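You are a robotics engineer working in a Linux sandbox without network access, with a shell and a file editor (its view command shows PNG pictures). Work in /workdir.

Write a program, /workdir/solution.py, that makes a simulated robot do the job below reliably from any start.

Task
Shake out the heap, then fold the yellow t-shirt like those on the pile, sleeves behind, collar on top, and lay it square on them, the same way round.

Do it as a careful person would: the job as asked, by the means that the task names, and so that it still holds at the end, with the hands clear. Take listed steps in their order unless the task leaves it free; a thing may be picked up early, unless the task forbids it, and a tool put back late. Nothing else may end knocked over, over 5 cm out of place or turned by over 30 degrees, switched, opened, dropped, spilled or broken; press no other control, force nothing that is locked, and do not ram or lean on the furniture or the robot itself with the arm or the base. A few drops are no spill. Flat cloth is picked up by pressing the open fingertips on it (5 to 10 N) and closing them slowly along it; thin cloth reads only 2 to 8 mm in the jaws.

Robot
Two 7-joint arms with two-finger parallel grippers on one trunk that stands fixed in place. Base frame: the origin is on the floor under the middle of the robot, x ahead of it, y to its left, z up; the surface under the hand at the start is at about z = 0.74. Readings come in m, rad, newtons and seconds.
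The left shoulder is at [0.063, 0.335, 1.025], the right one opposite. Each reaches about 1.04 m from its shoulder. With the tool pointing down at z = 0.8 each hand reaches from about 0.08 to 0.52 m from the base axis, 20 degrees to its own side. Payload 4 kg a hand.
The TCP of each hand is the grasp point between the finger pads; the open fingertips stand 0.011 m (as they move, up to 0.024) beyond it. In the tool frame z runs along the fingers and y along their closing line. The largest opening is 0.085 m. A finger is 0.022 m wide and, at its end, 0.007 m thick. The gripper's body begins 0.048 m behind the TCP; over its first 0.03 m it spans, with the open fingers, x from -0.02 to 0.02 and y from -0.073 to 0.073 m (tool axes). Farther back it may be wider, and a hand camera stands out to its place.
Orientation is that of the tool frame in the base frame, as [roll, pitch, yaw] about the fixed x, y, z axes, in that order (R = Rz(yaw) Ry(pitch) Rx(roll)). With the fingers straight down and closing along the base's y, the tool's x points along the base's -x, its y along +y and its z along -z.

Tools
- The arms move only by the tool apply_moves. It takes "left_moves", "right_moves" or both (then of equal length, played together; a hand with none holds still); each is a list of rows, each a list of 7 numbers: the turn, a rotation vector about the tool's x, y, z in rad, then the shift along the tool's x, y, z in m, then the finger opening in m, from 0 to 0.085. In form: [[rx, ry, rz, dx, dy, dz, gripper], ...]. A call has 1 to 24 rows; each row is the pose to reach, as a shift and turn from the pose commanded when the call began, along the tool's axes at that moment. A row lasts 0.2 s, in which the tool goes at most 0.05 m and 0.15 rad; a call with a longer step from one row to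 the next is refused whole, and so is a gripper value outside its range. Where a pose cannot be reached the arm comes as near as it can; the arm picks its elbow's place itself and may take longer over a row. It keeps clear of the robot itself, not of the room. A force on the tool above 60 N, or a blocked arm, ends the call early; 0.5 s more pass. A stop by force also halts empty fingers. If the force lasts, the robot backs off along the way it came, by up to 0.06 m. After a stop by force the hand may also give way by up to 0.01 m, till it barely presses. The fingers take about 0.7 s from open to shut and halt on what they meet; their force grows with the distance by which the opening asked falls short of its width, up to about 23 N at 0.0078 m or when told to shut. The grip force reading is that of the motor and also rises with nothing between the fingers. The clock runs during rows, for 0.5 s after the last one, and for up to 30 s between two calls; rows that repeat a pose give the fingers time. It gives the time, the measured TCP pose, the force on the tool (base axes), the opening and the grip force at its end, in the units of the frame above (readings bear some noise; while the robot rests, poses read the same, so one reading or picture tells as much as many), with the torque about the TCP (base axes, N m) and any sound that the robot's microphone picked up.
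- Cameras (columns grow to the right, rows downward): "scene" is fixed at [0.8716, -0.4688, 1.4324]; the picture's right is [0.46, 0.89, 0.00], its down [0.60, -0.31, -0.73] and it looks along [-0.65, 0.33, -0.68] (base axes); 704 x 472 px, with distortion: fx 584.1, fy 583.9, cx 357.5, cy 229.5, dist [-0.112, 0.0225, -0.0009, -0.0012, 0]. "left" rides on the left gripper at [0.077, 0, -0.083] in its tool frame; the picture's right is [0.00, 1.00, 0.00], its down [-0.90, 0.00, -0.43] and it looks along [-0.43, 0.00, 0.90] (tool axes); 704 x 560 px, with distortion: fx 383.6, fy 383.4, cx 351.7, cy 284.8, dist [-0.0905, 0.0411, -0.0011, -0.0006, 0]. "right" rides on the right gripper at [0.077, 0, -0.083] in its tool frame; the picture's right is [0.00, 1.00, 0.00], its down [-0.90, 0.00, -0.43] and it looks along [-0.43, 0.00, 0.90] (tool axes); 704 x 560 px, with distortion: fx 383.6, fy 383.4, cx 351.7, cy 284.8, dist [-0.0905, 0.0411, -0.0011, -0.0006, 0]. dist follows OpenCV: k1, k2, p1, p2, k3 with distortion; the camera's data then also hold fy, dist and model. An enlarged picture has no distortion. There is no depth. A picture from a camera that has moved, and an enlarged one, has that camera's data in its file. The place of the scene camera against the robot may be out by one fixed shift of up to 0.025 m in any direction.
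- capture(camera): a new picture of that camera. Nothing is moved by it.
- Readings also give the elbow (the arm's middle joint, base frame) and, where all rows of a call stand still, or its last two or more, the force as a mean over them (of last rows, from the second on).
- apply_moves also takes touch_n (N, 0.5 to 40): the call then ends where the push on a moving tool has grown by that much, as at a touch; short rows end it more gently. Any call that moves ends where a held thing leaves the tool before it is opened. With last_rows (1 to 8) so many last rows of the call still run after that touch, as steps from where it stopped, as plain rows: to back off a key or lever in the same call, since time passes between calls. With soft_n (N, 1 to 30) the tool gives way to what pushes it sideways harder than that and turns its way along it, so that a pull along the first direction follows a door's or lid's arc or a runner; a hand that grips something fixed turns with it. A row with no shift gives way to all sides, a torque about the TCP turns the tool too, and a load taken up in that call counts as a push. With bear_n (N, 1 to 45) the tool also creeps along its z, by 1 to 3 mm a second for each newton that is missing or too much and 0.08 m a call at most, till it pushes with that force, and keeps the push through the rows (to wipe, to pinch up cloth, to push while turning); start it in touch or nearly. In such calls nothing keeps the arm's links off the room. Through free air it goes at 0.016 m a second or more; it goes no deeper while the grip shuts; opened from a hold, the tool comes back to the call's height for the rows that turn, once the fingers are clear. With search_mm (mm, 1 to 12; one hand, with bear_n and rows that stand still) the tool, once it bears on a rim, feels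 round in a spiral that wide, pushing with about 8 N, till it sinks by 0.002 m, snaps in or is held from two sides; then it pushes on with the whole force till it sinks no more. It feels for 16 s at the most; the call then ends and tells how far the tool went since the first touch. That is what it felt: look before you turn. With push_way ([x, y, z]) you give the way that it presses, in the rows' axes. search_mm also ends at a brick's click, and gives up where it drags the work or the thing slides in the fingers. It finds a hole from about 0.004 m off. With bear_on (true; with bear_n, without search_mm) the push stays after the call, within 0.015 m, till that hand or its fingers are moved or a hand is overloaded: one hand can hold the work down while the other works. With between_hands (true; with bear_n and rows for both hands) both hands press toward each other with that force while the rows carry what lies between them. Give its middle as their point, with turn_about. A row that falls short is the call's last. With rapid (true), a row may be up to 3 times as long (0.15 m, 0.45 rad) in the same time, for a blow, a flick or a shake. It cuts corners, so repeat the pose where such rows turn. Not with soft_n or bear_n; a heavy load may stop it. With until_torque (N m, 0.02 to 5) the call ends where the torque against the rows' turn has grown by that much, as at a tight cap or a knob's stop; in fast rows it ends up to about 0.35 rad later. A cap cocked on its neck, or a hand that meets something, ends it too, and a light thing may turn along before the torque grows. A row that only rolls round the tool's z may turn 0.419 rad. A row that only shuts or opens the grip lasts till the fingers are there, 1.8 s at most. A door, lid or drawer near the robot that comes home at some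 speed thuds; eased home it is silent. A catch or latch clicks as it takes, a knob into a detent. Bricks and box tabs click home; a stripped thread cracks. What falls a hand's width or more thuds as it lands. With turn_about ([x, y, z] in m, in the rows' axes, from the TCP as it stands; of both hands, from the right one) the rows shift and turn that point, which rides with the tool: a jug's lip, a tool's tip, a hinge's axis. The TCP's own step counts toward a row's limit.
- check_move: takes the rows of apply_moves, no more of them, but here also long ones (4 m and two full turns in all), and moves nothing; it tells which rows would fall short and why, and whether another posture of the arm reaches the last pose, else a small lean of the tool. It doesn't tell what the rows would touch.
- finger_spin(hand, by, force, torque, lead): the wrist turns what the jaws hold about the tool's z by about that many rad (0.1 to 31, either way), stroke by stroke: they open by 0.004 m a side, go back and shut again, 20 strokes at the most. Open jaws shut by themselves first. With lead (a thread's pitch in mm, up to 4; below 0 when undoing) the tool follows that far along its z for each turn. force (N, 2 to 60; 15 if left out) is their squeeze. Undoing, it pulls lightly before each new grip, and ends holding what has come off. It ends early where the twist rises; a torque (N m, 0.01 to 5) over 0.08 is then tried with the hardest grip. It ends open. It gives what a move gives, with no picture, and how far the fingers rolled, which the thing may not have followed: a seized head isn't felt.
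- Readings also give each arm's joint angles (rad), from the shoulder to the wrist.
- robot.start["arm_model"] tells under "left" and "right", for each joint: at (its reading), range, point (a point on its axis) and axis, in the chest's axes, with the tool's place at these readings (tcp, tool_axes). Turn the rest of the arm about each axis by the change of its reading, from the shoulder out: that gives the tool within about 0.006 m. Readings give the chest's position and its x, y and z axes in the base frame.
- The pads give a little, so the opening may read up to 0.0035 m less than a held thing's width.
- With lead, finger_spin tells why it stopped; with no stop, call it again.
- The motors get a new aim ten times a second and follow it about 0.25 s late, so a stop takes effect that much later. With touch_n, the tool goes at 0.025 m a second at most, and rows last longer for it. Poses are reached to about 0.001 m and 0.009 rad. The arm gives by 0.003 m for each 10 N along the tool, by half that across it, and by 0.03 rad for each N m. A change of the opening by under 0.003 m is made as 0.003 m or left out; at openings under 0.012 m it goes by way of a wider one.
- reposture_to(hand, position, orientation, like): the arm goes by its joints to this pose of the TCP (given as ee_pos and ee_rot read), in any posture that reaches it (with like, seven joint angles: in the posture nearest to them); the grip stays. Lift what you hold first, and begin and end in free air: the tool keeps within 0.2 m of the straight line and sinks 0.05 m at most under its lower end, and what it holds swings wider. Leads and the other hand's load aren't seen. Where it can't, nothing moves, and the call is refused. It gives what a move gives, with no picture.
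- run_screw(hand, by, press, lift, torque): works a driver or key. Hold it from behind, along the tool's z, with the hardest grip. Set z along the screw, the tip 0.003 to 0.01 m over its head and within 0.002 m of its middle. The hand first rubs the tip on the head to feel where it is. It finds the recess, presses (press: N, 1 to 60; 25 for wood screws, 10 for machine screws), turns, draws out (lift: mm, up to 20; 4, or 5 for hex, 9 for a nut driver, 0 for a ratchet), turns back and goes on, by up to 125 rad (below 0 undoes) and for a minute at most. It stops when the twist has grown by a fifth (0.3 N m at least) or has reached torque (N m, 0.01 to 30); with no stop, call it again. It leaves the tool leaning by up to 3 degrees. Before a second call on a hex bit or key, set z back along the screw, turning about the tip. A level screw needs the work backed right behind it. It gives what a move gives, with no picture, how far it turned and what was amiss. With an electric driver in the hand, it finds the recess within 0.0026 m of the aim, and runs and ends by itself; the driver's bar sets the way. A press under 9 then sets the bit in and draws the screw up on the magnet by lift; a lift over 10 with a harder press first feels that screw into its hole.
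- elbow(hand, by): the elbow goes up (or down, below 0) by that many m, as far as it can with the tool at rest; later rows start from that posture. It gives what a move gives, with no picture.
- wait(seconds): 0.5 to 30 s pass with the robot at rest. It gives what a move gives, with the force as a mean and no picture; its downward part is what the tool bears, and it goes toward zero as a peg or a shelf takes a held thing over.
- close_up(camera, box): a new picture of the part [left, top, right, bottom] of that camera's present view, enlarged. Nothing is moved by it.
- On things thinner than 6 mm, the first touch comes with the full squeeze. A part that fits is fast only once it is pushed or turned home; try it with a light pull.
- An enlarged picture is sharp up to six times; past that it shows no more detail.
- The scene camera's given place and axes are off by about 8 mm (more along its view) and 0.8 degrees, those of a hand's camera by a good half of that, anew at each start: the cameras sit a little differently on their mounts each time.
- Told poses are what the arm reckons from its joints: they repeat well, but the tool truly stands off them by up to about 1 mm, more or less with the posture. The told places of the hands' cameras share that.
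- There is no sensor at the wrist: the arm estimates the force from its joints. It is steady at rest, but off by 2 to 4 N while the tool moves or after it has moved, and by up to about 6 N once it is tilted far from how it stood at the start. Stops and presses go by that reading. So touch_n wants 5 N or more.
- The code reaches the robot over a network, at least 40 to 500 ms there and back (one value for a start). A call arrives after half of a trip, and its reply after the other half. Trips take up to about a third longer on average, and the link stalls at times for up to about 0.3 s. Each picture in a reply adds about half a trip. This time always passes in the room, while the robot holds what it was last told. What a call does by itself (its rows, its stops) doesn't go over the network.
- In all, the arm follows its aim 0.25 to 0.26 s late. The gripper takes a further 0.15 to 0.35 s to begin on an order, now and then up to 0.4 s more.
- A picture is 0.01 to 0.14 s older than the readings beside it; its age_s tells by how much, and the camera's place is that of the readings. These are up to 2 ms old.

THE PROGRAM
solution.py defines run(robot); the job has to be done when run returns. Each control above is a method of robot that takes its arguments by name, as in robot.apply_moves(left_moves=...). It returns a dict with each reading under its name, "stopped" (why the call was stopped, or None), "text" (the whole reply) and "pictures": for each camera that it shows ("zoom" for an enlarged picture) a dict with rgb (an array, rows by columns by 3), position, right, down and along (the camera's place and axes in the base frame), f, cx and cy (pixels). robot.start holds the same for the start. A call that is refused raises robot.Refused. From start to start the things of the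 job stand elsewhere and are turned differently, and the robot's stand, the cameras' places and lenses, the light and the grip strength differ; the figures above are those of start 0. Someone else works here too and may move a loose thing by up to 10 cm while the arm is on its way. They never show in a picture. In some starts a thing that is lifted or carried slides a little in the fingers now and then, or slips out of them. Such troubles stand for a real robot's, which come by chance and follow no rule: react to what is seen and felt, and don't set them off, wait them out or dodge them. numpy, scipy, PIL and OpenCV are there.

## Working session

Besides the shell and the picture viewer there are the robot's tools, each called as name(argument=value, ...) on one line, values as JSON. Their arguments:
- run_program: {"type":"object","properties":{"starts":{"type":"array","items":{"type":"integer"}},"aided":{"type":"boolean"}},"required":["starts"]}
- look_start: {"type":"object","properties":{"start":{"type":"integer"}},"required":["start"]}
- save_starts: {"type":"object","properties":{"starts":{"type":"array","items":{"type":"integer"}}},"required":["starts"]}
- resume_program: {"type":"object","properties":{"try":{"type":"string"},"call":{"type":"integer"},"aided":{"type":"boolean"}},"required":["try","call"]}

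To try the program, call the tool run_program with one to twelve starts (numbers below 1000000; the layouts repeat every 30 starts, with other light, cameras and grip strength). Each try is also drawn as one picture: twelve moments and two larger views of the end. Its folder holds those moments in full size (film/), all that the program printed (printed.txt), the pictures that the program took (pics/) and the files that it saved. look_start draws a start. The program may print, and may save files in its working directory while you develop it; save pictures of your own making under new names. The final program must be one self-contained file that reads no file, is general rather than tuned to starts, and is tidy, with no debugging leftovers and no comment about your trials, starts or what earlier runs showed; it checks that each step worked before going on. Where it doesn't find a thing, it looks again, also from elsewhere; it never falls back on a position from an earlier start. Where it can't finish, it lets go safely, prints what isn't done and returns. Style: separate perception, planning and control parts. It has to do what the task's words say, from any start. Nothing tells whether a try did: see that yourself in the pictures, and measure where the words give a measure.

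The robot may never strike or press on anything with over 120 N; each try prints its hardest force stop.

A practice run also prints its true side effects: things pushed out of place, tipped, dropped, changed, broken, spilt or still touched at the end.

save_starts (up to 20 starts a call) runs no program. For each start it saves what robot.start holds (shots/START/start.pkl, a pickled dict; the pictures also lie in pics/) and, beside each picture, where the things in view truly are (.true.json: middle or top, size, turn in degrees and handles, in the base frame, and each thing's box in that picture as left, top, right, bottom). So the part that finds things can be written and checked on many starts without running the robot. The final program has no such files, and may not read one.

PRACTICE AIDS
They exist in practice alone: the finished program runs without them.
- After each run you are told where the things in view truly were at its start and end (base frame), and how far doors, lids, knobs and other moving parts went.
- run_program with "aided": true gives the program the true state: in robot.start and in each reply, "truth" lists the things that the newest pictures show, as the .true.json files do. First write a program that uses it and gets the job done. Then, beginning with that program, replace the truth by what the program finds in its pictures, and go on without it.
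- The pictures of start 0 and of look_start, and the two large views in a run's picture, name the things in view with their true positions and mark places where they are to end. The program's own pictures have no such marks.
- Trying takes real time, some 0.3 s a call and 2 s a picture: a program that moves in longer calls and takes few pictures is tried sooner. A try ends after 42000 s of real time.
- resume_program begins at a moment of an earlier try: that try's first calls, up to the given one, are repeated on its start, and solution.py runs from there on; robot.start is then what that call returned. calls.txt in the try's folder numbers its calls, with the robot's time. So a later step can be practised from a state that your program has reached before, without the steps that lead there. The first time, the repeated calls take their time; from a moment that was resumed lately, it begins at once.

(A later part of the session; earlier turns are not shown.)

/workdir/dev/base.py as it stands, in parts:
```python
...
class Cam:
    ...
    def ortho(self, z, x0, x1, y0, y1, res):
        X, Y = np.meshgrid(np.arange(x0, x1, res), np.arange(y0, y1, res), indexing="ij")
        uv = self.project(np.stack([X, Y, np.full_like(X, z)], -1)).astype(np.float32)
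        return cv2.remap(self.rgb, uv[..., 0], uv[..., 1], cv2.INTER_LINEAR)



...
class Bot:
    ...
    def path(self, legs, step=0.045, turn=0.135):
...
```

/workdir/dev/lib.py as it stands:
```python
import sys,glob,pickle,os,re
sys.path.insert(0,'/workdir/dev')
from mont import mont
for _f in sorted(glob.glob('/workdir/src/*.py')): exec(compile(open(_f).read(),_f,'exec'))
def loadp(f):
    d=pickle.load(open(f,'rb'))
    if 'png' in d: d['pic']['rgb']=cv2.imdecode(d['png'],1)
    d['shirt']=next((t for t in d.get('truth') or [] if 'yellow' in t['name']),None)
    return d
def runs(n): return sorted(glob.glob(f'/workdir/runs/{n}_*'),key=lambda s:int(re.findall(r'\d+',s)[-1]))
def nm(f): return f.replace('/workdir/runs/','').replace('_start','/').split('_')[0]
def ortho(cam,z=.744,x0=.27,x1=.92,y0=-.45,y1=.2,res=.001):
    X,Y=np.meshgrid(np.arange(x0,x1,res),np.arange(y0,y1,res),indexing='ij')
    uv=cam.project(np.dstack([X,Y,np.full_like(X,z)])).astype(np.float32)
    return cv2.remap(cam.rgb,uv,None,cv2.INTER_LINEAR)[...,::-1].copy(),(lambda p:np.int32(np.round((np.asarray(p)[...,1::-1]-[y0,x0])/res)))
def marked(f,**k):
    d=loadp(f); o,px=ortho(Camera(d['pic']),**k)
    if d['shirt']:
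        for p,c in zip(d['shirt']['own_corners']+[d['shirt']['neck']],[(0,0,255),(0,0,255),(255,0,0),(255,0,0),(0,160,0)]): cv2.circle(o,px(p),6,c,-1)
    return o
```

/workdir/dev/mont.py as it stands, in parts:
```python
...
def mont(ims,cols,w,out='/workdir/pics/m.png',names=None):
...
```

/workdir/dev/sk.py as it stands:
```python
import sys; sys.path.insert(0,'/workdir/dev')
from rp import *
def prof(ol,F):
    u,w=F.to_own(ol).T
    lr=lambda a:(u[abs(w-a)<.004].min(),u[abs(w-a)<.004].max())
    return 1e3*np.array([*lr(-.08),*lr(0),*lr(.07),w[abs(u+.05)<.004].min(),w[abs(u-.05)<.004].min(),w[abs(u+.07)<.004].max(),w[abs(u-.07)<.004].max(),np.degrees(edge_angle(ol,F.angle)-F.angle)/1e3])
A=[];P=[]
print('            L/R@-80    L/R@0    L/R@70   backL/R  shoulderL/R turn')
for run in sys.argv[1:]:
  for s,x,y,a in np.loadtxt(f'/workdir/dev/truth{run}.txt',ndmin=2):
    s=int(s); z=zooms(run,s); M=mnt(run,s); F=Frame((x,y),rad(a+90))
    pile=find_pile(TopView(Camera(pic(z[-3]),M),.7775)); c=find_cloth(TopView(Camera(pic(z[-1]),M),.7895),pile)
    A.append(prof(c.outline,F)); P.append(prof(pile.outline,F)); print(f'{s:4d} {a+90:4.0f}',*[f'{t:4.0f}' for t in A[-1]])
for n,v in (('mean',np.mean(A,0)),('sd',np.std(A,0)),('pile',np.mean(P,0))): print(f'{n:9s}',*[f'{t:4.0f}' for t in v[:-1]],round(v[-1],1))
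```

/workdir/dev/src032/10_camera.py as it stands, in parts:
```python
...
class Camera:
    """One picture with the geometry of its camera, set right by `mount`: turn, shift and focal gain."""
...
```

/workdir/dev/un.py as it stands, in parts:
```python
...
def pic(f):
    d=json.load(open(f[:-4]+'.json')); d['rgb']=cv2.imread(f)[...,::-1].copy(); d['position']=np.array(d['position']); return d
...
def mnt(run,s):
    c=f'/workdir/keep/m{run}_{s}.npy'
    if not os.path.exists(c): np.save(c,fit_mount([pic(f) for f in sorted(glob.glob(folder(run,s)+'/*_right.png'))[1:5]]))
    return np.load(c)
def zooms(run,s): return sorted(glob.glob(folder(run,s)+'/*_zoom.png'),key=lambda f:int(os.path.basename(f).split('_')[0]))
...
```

run_program(starts=[150,151,153,154,155,156,158,159,160,161,167,169], aided=false)

```text
start 150: the program ran to its end; ended at 516 s after 183 calls; force stops 0; side effects: none; picture: runs/032_start150/film.png
truly, at the start (base frame, m): yellow t-shirt middle [0.49, -0.274, 0.768], its own corners (two of the hem, then the upper outer ends) [[0.552, -0.294, 0.742], [0.526, -0.206, 0.742], [0.497, -0.178, 0.741], [0.532, -0.358, 0.741]], the middle of its top edge [0.391, -0.25, 0.742], 20% lying open; folded blue t-shirt middle [0.473, -0.551, 0.771], turned -68.0 degrees; folded red t-shirt middle [0.483, -0.553, 0.75], turned -70.0 degrees
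truly, at the end (base frame, m): yellow t-shirt middle [0.467, -0.551, 0.798], its own corners (two of the hem, then the upper outer ends) [[0.524, -0.527, 0.807], [0.537, -0.568, 0.8], [0.487, -0.571, 0.789], [0.486, -0.521, 0.801]], the middle of its top edge [0.568, -0.51, 0.783], 26% lying open; folded blue t-shirt middle [0.473, -0.551, 0.771], turned -68.0 degrees; folded red t-shirt middle [0.483, -0.553, 0.75], turned -70.0 degrees
Setback: the shirt is not shaken out.
The shirt lies folded on the pile.

start 151: the program ran to its end; ended at 780 s after 267 calls; force stops 0; side effects: none; picture: runs/032_start151/film.png
truly, at the start (base frame, m): yellow t-shirt middle [0.471, -0.276, 0.768], its own corners (two of the hem, then the upper outer ends) [[0.419, -0.316, 0.742], [0.506, -0.344, 0.742], [0.546, -0.336, 0.741], [0.378, -0.263, 0.741]], the middle of its top edge [0.547, -0.208, 0.742], 20% lying open; folded blue t-shirt middle [0.503, -0.609, 0.771], turned -88.0 degrees
truly, at the end (base frame, m): yellow t-shirt middle [0.498, -0.611, 0.798], its own corners (two of the hem, then the upper outer ends) [[0.575, -0.603, 0.791], [0.566, -0.644, 0.791], [0.487, -0.664, 0.793], [0.545, -0.639, 0.811]], the middle of its top edge [0.613, -0.625, 0.783], 26% lying open; folded blue t-shirt middle [0.503, -0.609, 0.771], turned -88.0 degrees
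Setback: the shirt is not shaken out.
Setback: the shirt is not shaken out.
The shirt lies folded on the pile.

start 153: the program ran to its end; ended at 876 s after 293 calls; force stops 0; side effects: none; picture: runs/032_start153/film.png
truly, at the start (base frame, m): yellow t-shirt middle [0.49, -0.274, 0.768], its own corners (two of the hem, then the upper outer ends) [[0.554, -0.289, 0.742], [0.522, -0.203, 0.742], [0.49, -0.177, 0.741], [0.537, -0.354, 0.741]], the middle of its top edge [0.39, -0.256, 0.742], 20% lying open; folded blue t-shirt middle [0.503, -0.588, 0.771], turned -101.0 degrees; folded red t-shirt middle [0.509, -0.599, 0.75], turned -103.0 degrees
truly, at the end (base frame, m): yellow t-shirt middle [0.499, -0.586, 0.801], its own corners (two of the hem, then the upper outer ends) [[0.576, -0.598, 0.794], [0.557, -0.615, 0.791], [0.525, -0.563, 0.801], [0.542, -0.594, 0.809]], the middle of its top edge [0.585, -0.605, 0.783], 23% lying open; folded blue t-shirt middle [0.503, -0.588, 0.771], turned -101.0 degrees; folded red t-shirt middle [0.509, -0.599, 0.75], turned -103.0 degrees
Setback: the shirt does not lie flat and face down.
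Setback: the shirt is not shaken out.
The shirt lies folded on the pile.

start 154: the program ran to its end; ended at 460 s after 151 calls; force stops 0; side effects: none; picture: runs/032_start154/film.png
truly, at the start (base frame, m): yellow t-shirt middle [0.469, -0.268, 0.768], its own corners (two of the hem, then the upper outer ends) [[0.404, -0.261, 0.742], [0.448, -0.342, 0.742], [0.483, -0.363, 0.741], [0.411, -0.195, 0.741]], the middle of its top edge [0.571, -0.271, 0.742], 20% lying open; folded blue t-shirt middle [0.505, -0.546, 0.771], turned -104.0 degrees; folded red t-shirt middle [0.511, -0.555, 0.75], turned -106.0 degrees
truly, at the end (base frame, m): yellow t-shirt middle [0.501, -0.545, 0.799], its own corners (two of the hem, then the upper outer ends) [[0.568, -0.556, 0.783], [0.562, -0.585, 0.787], [0.452, -0.591, 0.791], [0.545, -0.556, 0.802]], the middle of its top edge [0.603, -0.58, 0.783], 25% lying open; folded blue t-shirt middle [0.505, -0.546, 0.771], turned -104.0 degrees; folded red t-shirt middle [0.511, -0.555, 0.75], turned -106.0 degrees
The shirt lies folded on the pile.

start 155: the program ran to its end; ended at 408 s after 152 calls; force stops 0; side effects: none; picture: runs/032_start155/film.png
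truly, at the start (base frame, m): yellow t-shirt middle [0.478, -0.259, 0.768], its own corners (two of the hem, then the upper outer ends) [[0.458, -0.197, 0.742], [0.401, -0.269, 0.742], [0.396, -0.309, 0.741], [0.522, -0.177, 0.741]], the middle of its top edge [0.515, -0.354, 0.742], 20% lying open; folded blue t-shirt middle [0.498, -0.59, 0.771], turned -80.0 degrees; folded red t-shirt middle [0.509, -0.587, 0.75], turned -82.0 degrees
truly, at the end (base frame, m): yellow t-shirt middle [0.494, -0.593, 0.798], its own corners (two of the hem, then the upper outer ends) [[0.562, -0.574, 0.785], [0.576, -0.61, 0.79], [0.512, -0.636, 0.796], [0.53, -0.577, 0.792]], the middle of its top edge [0.588, -0.568, 0.783], 24% lying open; folded blue t-shirt middle [0.498, -0.59, 0.771], turned -80.0 degrees; folded red t-shirt middle [0.509, -0.587, 0.75], turned -82.0 degrees
The shirt lies folded on the pile.

start 156: the program ran to its end; ended at 418 s after 151 calls; force stops 0; side effects: none; picture: runs/032_start156/film.png
truly, at the start (base frame, m): yellow t-shirt middle [0.473, -0.278, 0.768], its own corners (two of the hem, then the upper outer ends) [[0.437, -0.333, 0.742], [0.529, -0.331, 0.742], [0.564, -0.311, 0.741], [0.382, -0.296, 0.741]], the middle of its top edge [0.523, -0.19, 0.742], 20% lying open; folded blue t-shirt middle [0.461, -0.559, 0.771], turned -76.0 degrees; folded red t-shirt middle [0.471, -0.556, 0.75], turned -78.0 degrees
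truly, at the end (base frame, m): yellow t-shirt middle [0.463, -0.559, 0.8], its own corners (two of the hem, then the upper outer ends) [[0.535, -0.534, 0.793], [0.544, -0.598, 0.79], [0.498, -0.584, 0.803], [0.476, -0.553, 0.798]], the middle of its top edge [0.559, -0.53, 0.783], 26% lying open; folded blue t-shirt middle [0.461, -0.559, 0.771], turned -76.0 degrees; folded red t-shirt middle [0.471, -0.556, 0.75], turned -78.0 degrees
The shirt lies folded on the pile.

start 158: the program ran to its end; ended at 431 s after 151 calls; force stops 0; side effects: none; picture: runs/032_start158/film.png
truly, at the start (base frame, m): yellow t-shirt middle [0.47, -0.273, 0.768], its own corners (two of the hem, then the upper outer ends) [[0.41, -0.3, 0.742], [0.488, -0.348, 0.742], [0.529, -0.349, 0.741], [0.383, -0.239, 0.741]], the middle of its top edge [0.56, -0.225, 0.742], 21% lying open; folded blue t-shirt middle [0.534, -0.605, 0.771], turned -99.0 degrees; folded red t-shirt middle [0.541, -0.618, 0.75], turned -100.0 degrees
truly, at the end (base frame, m): yellow t-shirt middle [0.528, -0.602, 0.798], its own corners (two of the hem, then the upper outer ends) [[0.602, -0.61, 0.785], [0.596, -0.629, 0.783], [0.532, -0.653, 0.79], [0.548, -0.62, 0.803]], the middle of its top edge [0.629, -0.612, 0.785], 24% lying open; folded blue t-shirt middle [0.534, -0.605, 0.771], turned -99.0 degrees; folded red t-shirt middle [0.541, -0.618, 0.75], turned -100.0 degrees
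The shirt lies folded on the pile.

start 159: the program ran to its end; ended at 427 s after 151 calls; force stops 0; side effects: none; picture: runs/032_start159/film.png
truly, at the start (base frame, m): yellow t-shirt middle [0.494, -0.261, 0.767], its own corners (two of the hem, then the upper outer ends) [[0.5, -0.252, 0.741], [0.449, -0.281, 0.741], [0.413, -0.299, 0.742], [0.575, -0.218, 0.741]], the middle of its top edge [0.388, -0.248, 0.743], 24% lying open; folded blue t-shirt middle [0.533, -0.588, 0.771], turned -113.0 degrees; folded red t-shirt middle [0.537, -0.592, 0.75], turned -115.0 degrees
truly, at the end (base frame, m): yellow t-shirt middle [0.518, -0.583, 0.798], its own corners (two of the hem, then the upper outer ends) [[0.585, -0.61, 0.784], [0.565, -0.633, 0.79], [0.498, -0.638, 0.795], [0.567, -0.622, 0.801]], the middle of its top edge [0.614, -0.623, 0.784], 27% lying open; folded blue t-shirt middle [0.533, -0.588, 0.771], turned -113.0 degrees; folded red t-shirt middle [0.537, -0.592, 0.75], turned -115.0 degrees
The shirt lies folded on the pile.

start 160: the program ran to its end; ended at 427 s after 151 calls; force stops 0; side effects: none; picture: runs/032_start160/film.png
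truly, at the start (base frame, m): yellow t-shirt middle [0.477, -0.287, 0.767], its own corners (two of the hem, then the upper outer ends) [[0.48, -0.297, 0.741], [0.493, -0.24, 0.741], [0.503, -0.201, 0.742], [0.455, -0.376, 0.741]], the middle of its top edge [0.558, -0.216, 0.743], 24% lying open; folded blue t-shirt middle [0.453, -0.568, 0.771], turned -76.0 degrees; folded red t-shirt middle [0.464, -0.565, 0.75], turned -78.0 degrees
truly, at the end (base frame, m): yellow t-shirt middle [0.44, -0.573, 0.798], its own corners (two of the hem, then the upper outer ends) [[0.509, -0.554, 0.787], [0.534, -0.577, 0.788], [0.433, -0.556, 0.797], [0.497, -0.602, 0.801]], the middle of its top edge [0.549, -0.562, 0.785], 25% lying open; folded blue t-shirt middle [0.453, -0.568, 0.771], turned -76.0 degrees; folded red t-shirt middle [0.464, -0.565, 0.75], turned -78.0 degrees
The shirt lies folded on the pile.

start 161: the program ran to its end; ended at 416 s after 151 calls; force stops 0; side effects: none; picture: runs/032_start161/film.png
truly, at the start (base frame, m): yellow t-shirt middle [0.48, -0.259, 0.768], its own corners (two of the hem, then the upper outer ends) [[0.471, -0.194, 0.742], [0.403, -0.256, 0.742], [0.39, -0.294, 0.741], [0.537, -0.186, 0.741]], the middle of its top edge [0.5, -0.359, 0.742], 20% lying open; folded blue t-shirt middle [0.473, -0.607, 0.771], turned -70.0 degrees; folded red t-shirt middle [0.483, -0.608, 0.75], turned -71.0 degrees
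truly, at the end (base frame, m): yellow t-shirt middle [0.468, -0.609, 0.798], its own corners (two of the hem, then the upper outer ends) [[0.53, -0.575, 0.794], [0.538, -0.608, 0.783], [0.513, -0.65, 0.794], [0.49, -0.585, 0.801]], the middle of its top edge [0.562, -0.569, 0.783], 25% lying open; folded blue t-shirt middle [0.473, -0.607, 0.771], turned -70.0 degrees; folded red t-shirt middle [0.483, -0.608, 0.75], turned -71.0 degrees
The shirt lies folded on the pile.

start 167: the program ran to its end; ended at 481 s after 162 calls; force stops 0; side effects: none; picture: runs/032_start167/film.png
truly, at the start (base frame, m): yellow t-shirt middle [0.49, -0.265, 0.768], its own corners (two of the hem, then the upper outer ends) [[0.544, -0.229, 0.742], [0.459, -0.194, 0.742], [0.419, -0.2, 0.741], [0.581, -0.285, 0.741]], the middle of its top edge [0.409, -0.327, 0.742], 20% lying open; folded blue t-shirt middle [0.488, -0.612, 0.771], turned -113.0 degrees; folded red t-shirt middle [0.492, -0.616, 0.75], turned -115.0 degrees
truly, at the end (base frame, m): yellow t-shirt middle [0.48, -0.61, 0.803], its own corners (two of the hem, then the upper outer ends) [[0.536, -0.635, 0.791], [0.519, -0.647, 0.787], [0.469, -0.628, 0.8], [0.507, -0.584, 0.806]], the middle of its top edge [0.566, -0.639, 0.783], 22% lying open; folded blue t-shirt middle [0.488, -0.612, 0.771], turned -113.0 degrees; folded red t-shirt middle [0.492, -0.616, 0.75], turned -115.0 degrees
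The shirt lies folded on the pile.

start 169: the program ran to its end; ended at 344 s after 127 calls; force stops 0; side effects: none; picture: runs/032_start169/film.png
truly, at the start (base frame, m): yellow t-shirt middle [0.481, -0.259, 0.768], its own corners (two of the hem, then the upper outer ends) [[0.477, -0.194, 0.742], [0.404, -0.25, 0.742], [0.389, -0.287, 0.741], [0.543, -0.19, 0.741]], the middle of its top edge [0.493, -0.36, 0.742], 20% lying open; folded blue t-shirt middle [0.545, -0.567, 0.771], turned -102.0 degrees; folded red t-shirt middle [0.551, -0.578, 0.75], turned -104.0 degrees
truly, at the end (base frame, m): yellow t-shirt middle [0.538, -0.572, 0.799], its own corners (two of the hem, then the upper outer ends) [[0.627, -0.588, 0.783], [0.615, -0.61, 0.783], [0.552, -0.591, 0.792], [0.58, -0.607, 0.808]], the middle of its top edge [0.637, -0.574, 0.788], 24% lying open; folded blue t-shirt middle [0.545, -0.567, 0.771], turned -102.0 degrees; folded red t-shirt middle [0.551, -0.578, 0.75], turned -104.0 degrees
The shirt lies folded on the pile.
```

```bash
cd /workdir && for r in runs/032_*; do mkdir -p keep/$(basename $r); cp $r/pics/* keep/$(basename $r)/; done; cp solution.py dev/solution_032.py; cp -r src dev/src032
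```

```text
(no output)
```

```bash
cd /workdir && cat > dev/truth032.txt <<'EOF'
150 .473 -.551 -68
151 .503 -.609 -88
153 .503 -.588 -101
154 .505 -.546 -104
155 .498 -.59 -80
156 .461 -.559 -76
158 .534 -.605 -99
159 .533 -.588 -113
160 .453 -.568 -76
161 .473 -.607 -70
167 .488 -.612 -113
169 .545 -.567 -102
EOF
python3 dev/un.py 032; python3 dev/sk.py 032
```

```text
150 size 193 x 229 | edges out (L R back collar) 1 3 -2 2 | turn 3.2
151 size 191 x 235 | edges out (L R back collar) -4 5 -0 6 | turn -2.3
153 size 176 x 214 | edges out (L R back collar) -12 -1 -7 -8 | turn -1.7
154 size 192 x 228 | edges out (L R back collar) 7 -4 -3 2 | turn 2.3
155 size 188 x 218 | edges out (L R back collar) -1 -0 -7 -4 | turn 4.3
156 size 198 x 226 | edges out (L R back collar) 6 3 -7 3 | turn 0.1
158 size 184 x 231 | edges out (L R back collar) 5 -10 4 -1 | turn 2.8
159 size 204 x 224 | edges out (L R back collar) 10 4 7 -12 | turn 2.2
160 size 192 x 221 | edges out (L R back collar) -4 7 1 -10 | turn 1.6
161 size 184 x 233 | edges out (L R back collar) -1 -4 2 2 | turn 3.8
167 size 172 x 213 | edges out (L R back collar) -14 -4 -5 -11 | turn 0.5
169 size 190 x 216 | edges out (L R back collar) -3 4 -2 -11 | turn 1.7
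            L/R@-80    L/R@0    L/R@70   backL/R  shoulderL/R turn
 150   22  -85   73  -92   95  -94   91 -113 -104  101  107    3
 151    2  -84   81  -86   95  -91  100 -108 -112  107  105   -2
 153  -11  -81   76  -82   85  -80   93 -106 -102  106   96   -2
 154  -14  -85   81  -94   86 -102   88 -106 -108  103  112    2
 155   10  -78   82  -88   88  -94   85 -106 -100  100  109    4
 156   14  -92   80  -98   88 -100   95 -107 -103  107  104    0
 158   -9  -85   77  -94   78  -99   81 -117 -108  103  113    3
 159  -23  -88   92  -97   98 -104   97 -117 -118   93   96    2
 160   14  -82   82  -86   96  -89  102 -116 -109   92  101    2
 161   20  -82   78  -89   90  -93   84 -116 -110  105  114    4
 167  -23  -77   79  -80   88  -76   83 -109 -103   95   99    1
 169  -12  -79   84  -90   94  -91   96 -109 -106   99   98    2
mean       -83   80  -89   90  -93   91 -111 -107  101  105 1.5
sd           4    4    5    5    8    7    4    5    5    6 2.0
pile       -83   84  -88   87  -90   87 -106 -106   96   94 0.5
```

View /workdir/pics/m.png

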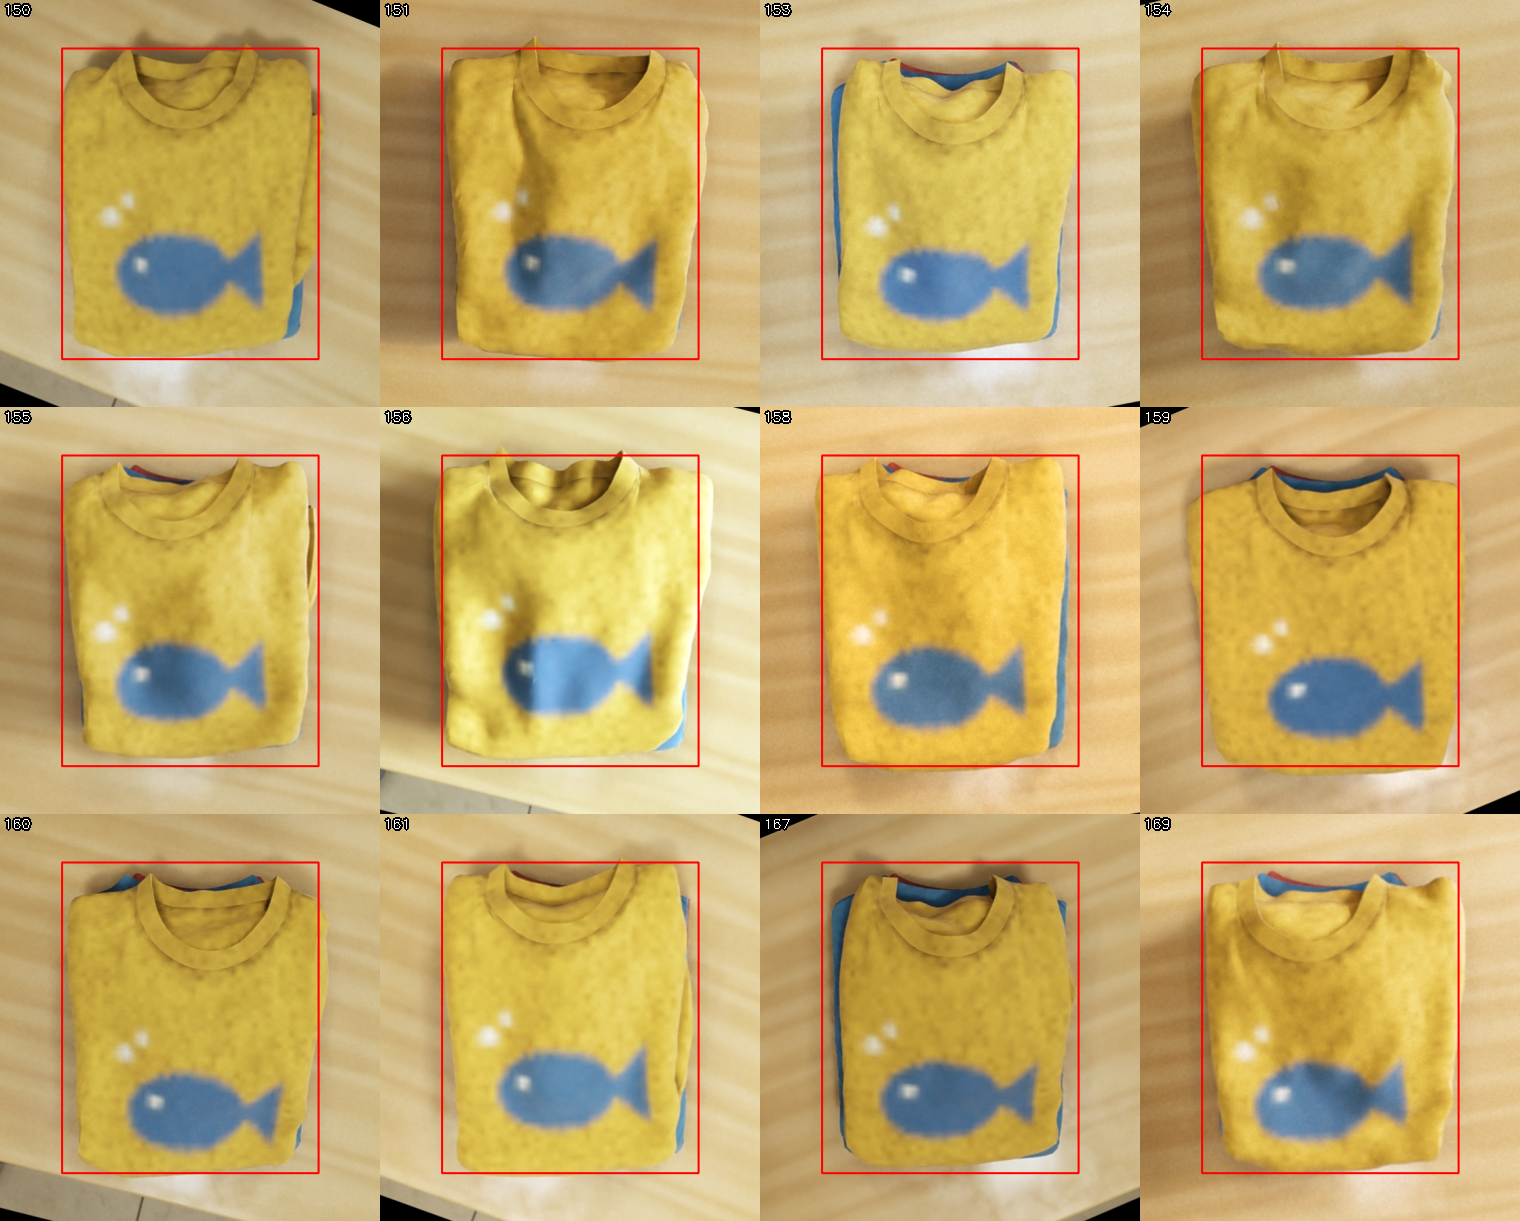

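```bash
cd /workdir && cat > /tmp/k.py <<'EOF'
import glob,itertools
for r in sorted(glob.glob('runs/032_*')):
    L=[l.split() for l in open(r+'/calls.txt')]; t=[0]+[float(l[1]) for l in L]
    out=[]
    for k,g in itertools.groupby(range(len(L)),key=lambda i:L[i][3]):
        g=list(g)
        if k=='apply_moves' and len(g)>2: out.append(str(len(g))+(''if len(g)==7 else '('+' '.join(f'{t[i+1]-t[i]:.1f}' for i in g[3:])+')'))
    print(r[-3:],*out[2:])
EOF
python3 /tmp/k.py; cat > /tmp/m.py <<'EOF'
import sys; sys.path.insert(0,'/workdir/dev')
from un import *
ims=[];names=[]
for s in (150,151,153,167):
    for f in zooms('032',s)[4:-6]:
        p=pic(f)
        if p['position'][1]<-.3: continue
        ims.append(ortho(Camera(p,mnt('032',s)),.75,.25,.95,-.55,.2,.003)[0][::-1,::-1].copy()); names.append(f'{s}/'+os.path.basename(f)[:3])
mont(ims,10,190,names=names)
EOF
python3 /tmp/m.py
```

```text
150 7 7 7 7 7 7 7 6(4.8 4.5 2.9) 6(1.9 2.1 2.1) 6(2.0 2.0 2.2) 6(3.5 2.7 2.3) 6(6.1 3.0 2.1)
151 7 7 7 7 7 7 7 7 7 7 7 7 7 7 6(4.6 4.2 2.2) 6(2.0 2.0 2.3) 6(1.9 2.1 2.1) 6(3.0 2.8 2.1) 7
153 7 7 8(5.6 1.0 2.1 4.4 2.2) 7 6(5.2 5.0 3.0) 7 7 7 7 7 7 7 7 7 7 6(4.5 5.0 2.1) 6(1.9 2.0 2.1) 6(2.1 2.0 2.1) 6(3.1 3.1 2.3) 7
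154 7 7 7 7 6(5.4 5.2 2.4) 6(2.1 2.8 3.1) 6(2.3 2.3 2.5) 6(3.1 3.2 2.3) 7
155 7 7 8(5.5 0.9 2.0 4.3 2.1) 7 6(5.3 4.8 2.0) 6(1.8 2.0 2.0) 6(2.6 2.8 2.0) 6(2.8 2.8 2.0) 7
156 7 7 7 7 6(4.6 4.1 2.2) 6(2.0 2.1 2.1) 6(2.6 2.1 2.1) 6(3.0 2.8 2.3) 7
158 7 7 7 7 6(5.3 4.9 2.2) 6(1.9 2.0 2.1) 6(1.8 2.3 2.0) 6(2.9 3.0 2.0) 7
159 7 7 7 7 6(4.4 4.2 2.2) 6(1.8 2.1 2.0) 6(2.6 2.0 2.1) 6(2.7 2.6 2.2) 7
160 7 7 7 7 6(4.6 4.1 2.2) 6(1.9 1.9 2.3) 6(2.2 2.1 2.2) 6(3.6 3.5 2.9) 7
161 7 7 7 7 6(5.1 4.1 2.8) 6(1.8 2.0 2.2) 6(1.9 2.0 2.0) 6(3.7 2.7 2.1) 7
167 7 7 7 7 7 6(5.3 4.2 3.0) 6(2.0 2.1 2.5) 6(2.7 2.1 2.1) 6(2.8 2.8 2.2) 7
169 7 7 6(5.2 4.1 2.2) 6(1.8 1.9 2.2) 6(2.7 1.9 2.1) 6(2.7 2.7 2.2) 7
```

View /workdir/pics/m.png

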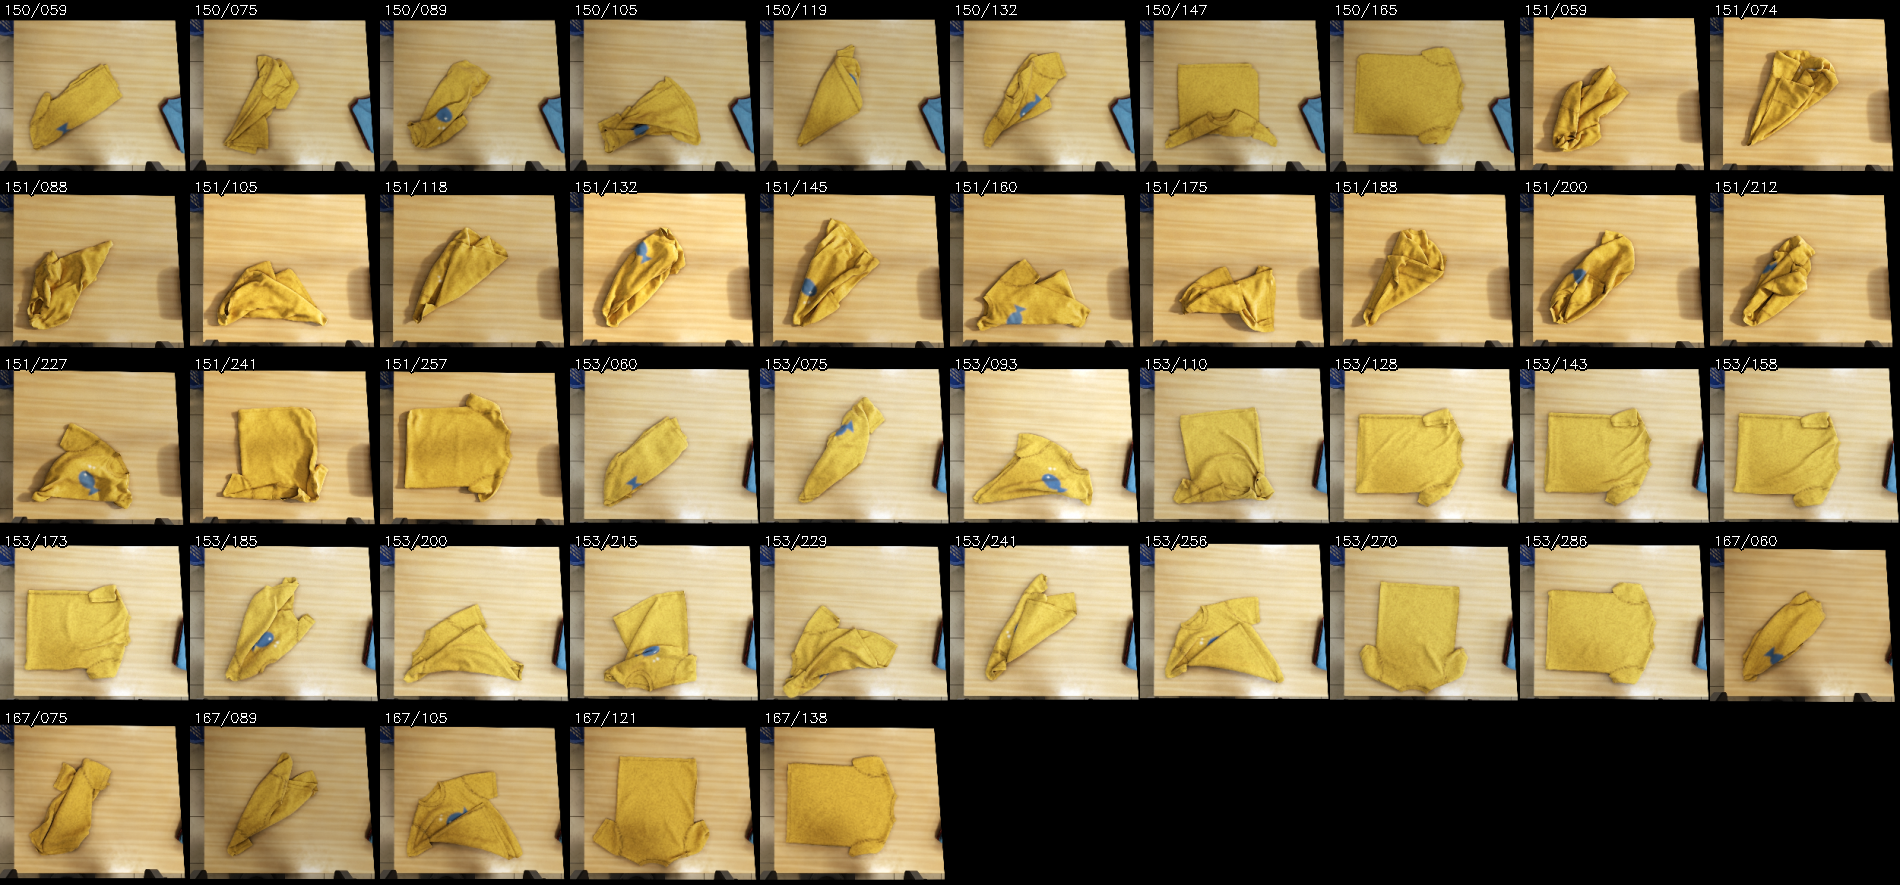

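View /workdir/runs/032_start167/film.png

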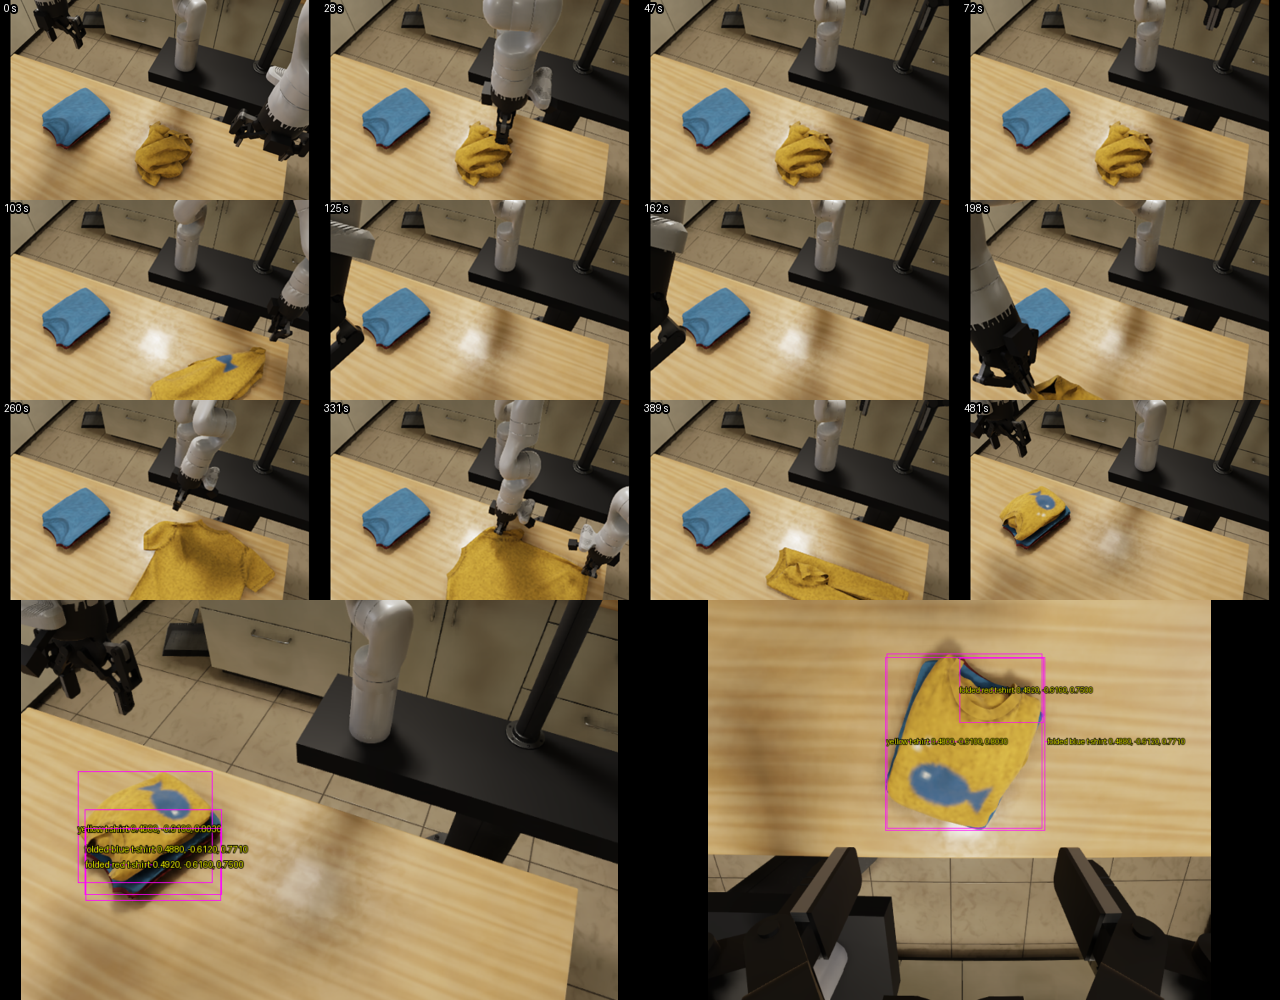

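run_program(starts=[162,163,164,168,170,171,173,174,175,176,179,187], aided=false)

```text
start 162: the program ran to its end; ended at 484 s after 162 calls; force stops 0; side effects: none; picture: runs/033_start162/film.png
truly, at the start (base frame, m): yellow t-shirt middle [0.496, -0.264, 0.767], its own corners (two of the hem, then the upper outer ends) [[0.503, -0.256, 0.741], [0.448, -0.275, 0.741], [0.409, -0.287, 0.742], [0.583, -0.236, 0.741]], the middle of its top edge [0.393, -0.232, 0.743], 24% lying open; folded blue t-shirt middle [0.502, -0.545, 0.771], turned -99.0 degrees; folded red t-shirt middle [0.508, -0.558, 0.75], turned -100.0 degrees
truly, at the end (base frame, m): yellow t-shirt middle [0.493, -0.544, 0.797], its own corners (two of the hem, then the upper outer ends) [[0.579, -0.539, 0.789], [0.56, -0.597, 0.79], [0.522, -0.592, 0.799], [0.538, -0.539, 0.796]], the middle of its top edge [0.602, -0.552, 0.783], 26% lying open; folded blue t-shirt middle [0.502, -0.545, 0.771], turned -99.0 degrees; folded red t-shirt middle [0.508, -0.558, 0.75], turned -100.0 degrees
The shirt lies folded on the pile.

start 163: the program ran to its end; ended at 437 s after 151 calls; force stops 0; side effects: none; picture: runs/033_start163/film.png
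truly, at the start (base frame, m): yellow t-shirt middle [0.463, -0.274, 0.767], its own corners (two of the hem, then the upper outer ends) [[0.455, -0.281, 0.741], [0.513, -0.27, 0.741], [0.552, -0.264, 0.742], [0.373, -0.289, 0.741]], the middle of its top edge [0.56, -0.32, 0.743], 24% lying open; folded blue t-shirt middle [0.536, -0.548, 0.771], turned -95.0 degrees; folded red t-shirt middle [0.543, -0.559, 0.75], turned -97.0 degrees
truly, at the end (base frame, m): yellow t-shirt middle [0.528, -0.548, 0.795], its own corners (two of the hem, then the upper outer ends) [[0.608, -0.538, 0.787], [0.611, -0.574, 0.788], [0.563, -0.528, 0.787], [0.576, -0.587, 0.812]], the middle of its top edge [0.638, -0.553, 0.783], 27% lying open; folded blue t-shirt middle [0.536, -0.548, 0.771], turned -95.0 degrees; folded red t-shirt middle [0.543, -0.559, 0.75], turned -97.0 degrees
The shirt lies folded on the pile.

start 164: the program ran to its end; ended at 533 s after 186 calls; force stops 0; side effects: none; picture: runs/033_start164/film.png
truly, at the start (base frame, m): yellow t-shirt middle [0.49, -0.275, 0.768], its own corners (two of the hem, then the upper outer ends) [[0.55, -0.299, 0.742], [0.53, -0.21, 0.742], [0.503, -0.18, 0.741], [0.525, -0.361, 0.741]], the middle of its top edge [0.393, -0.244, 0.742], 20% lying open; folded blue t-shirt middle [0.479, -0.601, 0.771], turned -76.0 degrees
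truly, at the end (base frame, m): yellow t-shirt middle [0.471, -0.602, 0.798], its own corners (two of the hem, then the upper outer ends) [[0.54, -0.574, 0.786], [0.556, -0.61, 0.788], [0.496, -0.602, 0.787], [0.491, -0.608, 0.803]], the middle of its top edge [0.581, -0.573, 0.783], 27% lying open; folded blue t-shirt middle [0.479, -0.601, 0.771], turned -76.0 degrees; folded red t-shirt middle [0.489, -0.598, 0.75], turned -77.0 degrees
Setback: the shirt is not shaken out.
The shirt lies folded on the pile.

start 168: the program ran to its end; ended at 401 s after 151 calls; force stops 0; side effects: none; picture: runs/033_start168/film.png
truly, at the start (base frame, m): yellow t-shirt middle [0.47, -0.265, 0.768], its own corners (two of the hem, then the upper outer ends) [[0.409, -0.243, 0.742], [0.432, -0.332, 0.742], [0.46, -0.361, 0.741], [0.431, -0.181, 0.741]], the middle of its top edge [0.568, -0.293, 0.742], 21% lying open; folded blue t-shirt middle [0.501, -0.574, 0.771], turned -83.0 degrees; folded red t-shirt middle [0.512, -0.574, 0.75], turned -85.0 degrees
truly, at the end (base frame, m): yellow t-shirt middle [0.498, -0.577, 0.799], its own corners (two of the hem, then the upper outer ends) [[0.571, -0.551, 0.79], [0.569, -0.602, 0.789], [0.512, -0.62, 0.796], [0.545, -0.579, 0.799]], the middle of its top edge [0.6, -0.559, 0.783], 25% lying open; folded blue t-shirt middle [0.501, -0.574, 0.771], turned -83.0 degrees; folded red t-shirt middle [0.512, -0.574, 0.75], turned -85.0 degrees
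The shirt lies folded on the pile.

start 170: the program ran to its end; ended at 469 s after 151 calls; force stops 0; side effects: none; picture: runs/033_start170/film.png
truly, at the start (base frame, m): yellow t-shirt middle [0.47, -0.274, 0.768], its own corners (two of the hem, then the upper outer ends) [[0.413, -0.307, 0.742], [0.496, -0.347, 0.742], [0.536, -0.344, 0.741], [0.381, -0.248, 0.741]], the middle of its top edge [0.555, -0.218, 0.742], 20% lying open; folded blue t-shirt middle [0.444, -0.584, 0.771], turned -85.0 degrees; folded red t-shirt middle [0.455, -0.585, 0.75], turned -87.0 degrees
truly, at the end (base frame, m): yellow t-shirt middle [0.436, -0.582, 0.799], its own corners (two of the hem, then the upper outer ends) [[0.508, -0.565, 0.791], [0.507, -0.6, 0.788], [0.451, -0.57, 0.8], [0.452, -0.595, 0.809]], the middle of its top edge [0.534, -0.568, 0.783], 25% lying open; folded blue t-shirt middle [0.444, -0.584, 0.771], turned -85.0 degrees; folded red t-shirt middle [0.455, -0.585, 0.75], turned -87.0 degrees
The shirt lies folded on the pile.

start 171: the program ran to its end; ended at 449 s after 150 calls; force stops 0; side effects: none; picture: runs/033_start171/film.png
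truly, at the start (base frame, m): yellow t-shirt middle [0.478, -0.281, 0.768], its own corners (two of the hem, then the upper outer ends) [[0.475, -0.346, 0.742], [0.553, -0.298, 0.742], [0.573, -0.263, 0.741], [0.408, -0.342, 0.741]], the middle of its top edge [0.476, -0.179, 0.742], 20% lying open; folded blue t-shirt middle [0.468, -0.558, 0.771], turned -66.0 degrees; folded red t-shirt middle [0.477, -0.562, 0.75], turned -67.0 degrees
truly, at the end (base frame, m): yellow t-shirt middle [0.459, -0.564, 0.8], its own corners (two of the hem, then the upper outer ends) [[0.523, -0.511, 0.788], [0.526, -0.543, 0.785], [0.476, -0.604, 0.795], [0.457, -0.497, 0.804]], the middle of its top edge [0.558, -0.52, 0.783], 25% lying open; folded blue t-shirt middle [0.468, -0.558, 0.771], turned -66.0 degrees; folded red t-shirt middle [0.477, -0.562, 0.75], turned -67.0 degrees
The shirt lies folded on the pile.

start 173: the program ran to its end; ended at 472 s after 162 calls; force stops 0; side effects: none; picture: runs/033_start173/film.png
truly, at the start (base frame, m): yellow t-shirt middle [0.482, -0.259, 0.768], its own corners (two of the hem, then the upper outer ends) [[0.487, -0.194, 0.742], [0.407, -0.24, 0.742], [0.387, -0.275, 0.741], [0.554, -0.2, 0.741]], the middle of its top edge [0.481, -0.361, 0.742], 20% lying open; folded blue t-shirt middle [0.493, -0.559, 0.771], turned -117.0 degrees; folded red t-shirt middle [0.496, -0.563, 0.75], turned -119.0 degrees
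truly, at the end (base frame, m): yellow t-shirt middle [0.491, -0.555, 0.798], its own corners (two of the hem, then the upper outer ends) [[0.56, -0.572, 0.783], [0.54, -0.609, 0.788], [0.525, -0.57, 0.792], [0.56, -0.59, 0.796]], the middle of its top edge [0.588, -0.61, 0.783], 27% lying open; folded blue t-shirt middle [0.493, -0.559, 0.771], turned -117.0 degrees; folded red t-shirt middle [0.496, -0.563, 0.75], turned -119.0 degrees
The shirt lies folded on the pile.

start 174: the program ran to its end; ended at 417 s after 151 calls; force stops 0; side effects: none; picture: runs/033_start174/film.png
truly, at the start (base frame, m): yellow t-shirt middle [0.47, -0.265, 0.768], its own corners (two of the hem, then the upper outer ends) [[0.409, -0.241, 0.742], [0.43, -0.331, 0.742], [0.458, -0.36, 0.741], [0.434, -0.179, 0.741]], the middle of its top edge [0.568, -0.295, 0.742], 20% lying open; folded blue t-shirt middle [0.516, -0.499, 0.771], turned -94.0 degrees; folded red t-shirt middle [0.523, -0.508, 0.75], turned -95.0 degrees
truly, at the end (base frame, m): yellow t-shirt middle [0.509, -0.496, 0.799], its own corners (two of the hem, then the upper outer ends) [[0.594, -0.498, 0.788], [0.568, -0.532, 0.791], [0.468, -0.552, 0.791], [0.543, -0.509, 0.805]], the middle of its top edge [0.606, -0.498, 0.783], 25% lying open; folded blue t-shirt middle [0.516, -0.499, 0.771], turned -94.0 degrees; folded red t-shirt middle [0.523, -0.508, 0.75], turned -95.0 degrees
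The shirt lies folded on the pile.

start 175: the program ran to its end; ended at 568 s after 186 calls; force stops 0; side effects: none; picture: runs/033_start175/film.png
truly, at the start (base frame, m): yellow t-shirt middle [0.49, -0.266, 0.768], its own corners (two of the hem, then the upper outer ends) [[0.549, -0.238, 0.742], [0.469, -0.192, 0.742], [0.429, -0.192, 0.741], [0.578, -0.298, 0.741]], the middle of its top edge [0.402, -0.317, 0.742], 20% lying open; folded blue t-shirt middle [0.457, -0.491, 0.771], turned -95.0 degrees; folded red t-shirt middle [0.464, -0.501, 0.75], turned -96.0 degrees
truly, at the end (base frame, m): yellow t-shirt middle [0.451, -0.49, 0.799], its own corners (two of the hem, then the upper outer ends) [[0.526, -0.481, 0.787], [0.501, -0.515, 0.783], [0.468, -0.485, 0.797], [0.498, -0.502, 0.818]], the middle of its top edge [0.564, -0.506, 0.783], 26% lying open; folded blue t-shirt middle [0.457, -0.491, 0.771], turned -95.0 degrees; folded red t-shirt middle [0.464, -0.501, 0.75], turned -96.0 degrees
Setback: the shirt is not shaken out.
The shirt lies folded on the pile.

start 176: the program ran to its end; ended at 421 s after 151 calls; force stops 0; side effects: none; picture: runs/033_start176/film.png
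truly, at the start (base frame, m): yellow t-shirt middle [0.478, -0.259, 0.768], its own corners (two of the hem, then the upper outer ends) [[0.457, -0.197, 0.742], [0.401, -0.27, 0.742], [0.396, -0.31, 0.741], [0.521, -0.177, 0.741]], the middle of its top edge [0.516, -0.354, 0.742], 20% lying open; folded blue t-shirt middle [0.485, -0.605, 0.771], turned -71.0 degrees; folded red t-shirt middle [0.495, -0.605, 0.75], turned -72.0 degrees
truly, at the end (base frame, m): yellow t-shirt middle [0.476, -0.606, 0.798], its own corners (two of the hem, then the upper outer ends) [[0.551, -0.56, 0.784], [0.553, -0.597, 0.785], [0.496, -0.624, 0.791], [0.514, -0.62, 0.799]], the middle of its top edge [0.579, -0.566, 0.783], 25% lying open; folded blue t-shirt middle [0.485, -0.605, 0.771], turned -71.0 degrees; folded red t-shirt middle [0.495, -0.605, 0.75], turned -72.0 degrees
The shirt lies folded on the pile.

start 179: the program ran to its end; ended at 412 s after 151 calls; force stops 0; side effects: none; picture: runs/033_start179/film.png
truly, at the start (base frame, m): yellow t-shirt middle [0.484, -0.26, 0.768], its own corners (two of the hem, then the upper outer ends) [[0.5, -0.196, 0.742], [0.414, -0.228, 0.742], [0.388, -0.259, 0.741], [0.565, -0.213, 0.741]], the middle of its top edge [0.466, -0.36, 0.742], 20% lying open; folded blue t-shirt middle [0.483, -0.517, 0.771], turned -95.0 degrees; folded red t-shirt middle [0.49, -0.527, 0.75], turned -97.0 degrees
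truly, at the end (base frame, m): yellow t-shirt middle [0.479, -0.514, 0.8], its own corners (two of the hem, then the upper outer ends) [[0.571, -0.465, 0.787], [0.539, -0.553, 0.783], [0.477, -0.521, 0.792], [0.532, -0.524, 0.789]], the middle of its top edge [0.579, -0.522, 0.783], 24% lying open; folded blue t-shirt middle [0.483, -0.517, 0.771], turned -95.0 degrees; folded red t-shirt middle [0.49, -0.527, 0.75], turned -97.0 degrees
The shirt lies folded on the pile.

start 187: the program ran to its end; ended at 487 s after 164 calls; force stops 0; side effects: none; picture: runs/033_start187/film.png
truly, at the start (base frame, m): yellow t-shirt middle [0.469, -0.283, 0.767], its own corners (two of the hem, then the upper outer ends) [[0.466, -0.293, 0.741], [0.506, -0.251, 0.741], [0.535, -0.222, 0.742], [0.405, -0.348, 0.741]], the middle of its top edge [0.574, -0.263, 0.743], 24% lying open; folded blue t-shirt middle [0.498, -0.611, 0.771], turned -62.0 degrees; folded red t-shirt middle [0.507, -0.615, 0.75], turned -63.0 degrees
truly, at the end (base frame, m): yellow t-shirt middle [0.492, -0.618, 0.797], its own corners (two of the hem, then the upper outer ends) [[0.566, -0.557, 0.786], [0.593, -0.607, 0.796], [0.481, -0.642, 0.79], [0.557, -0.635, 0.8]], the middle of its top edge [0.597, -0.574, 0.783], 25% lying open; folded blue t-shirt middle [0.498, -0.611, 0.771], turned -62.0 degrees; folded red t-shirt middle [0.507, -0.615, 0.75], turned -63.0 degrees
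The shirt lies folded on the pile.
```

```bash
cd /workdir && for r in runs/033_*; do mkdir -p keep/$(basename $r); cp $r/pics/* keep/$(basename $r)/; done; cmp solution.py dev/solution_032.py && echo same
```

```text
same
```

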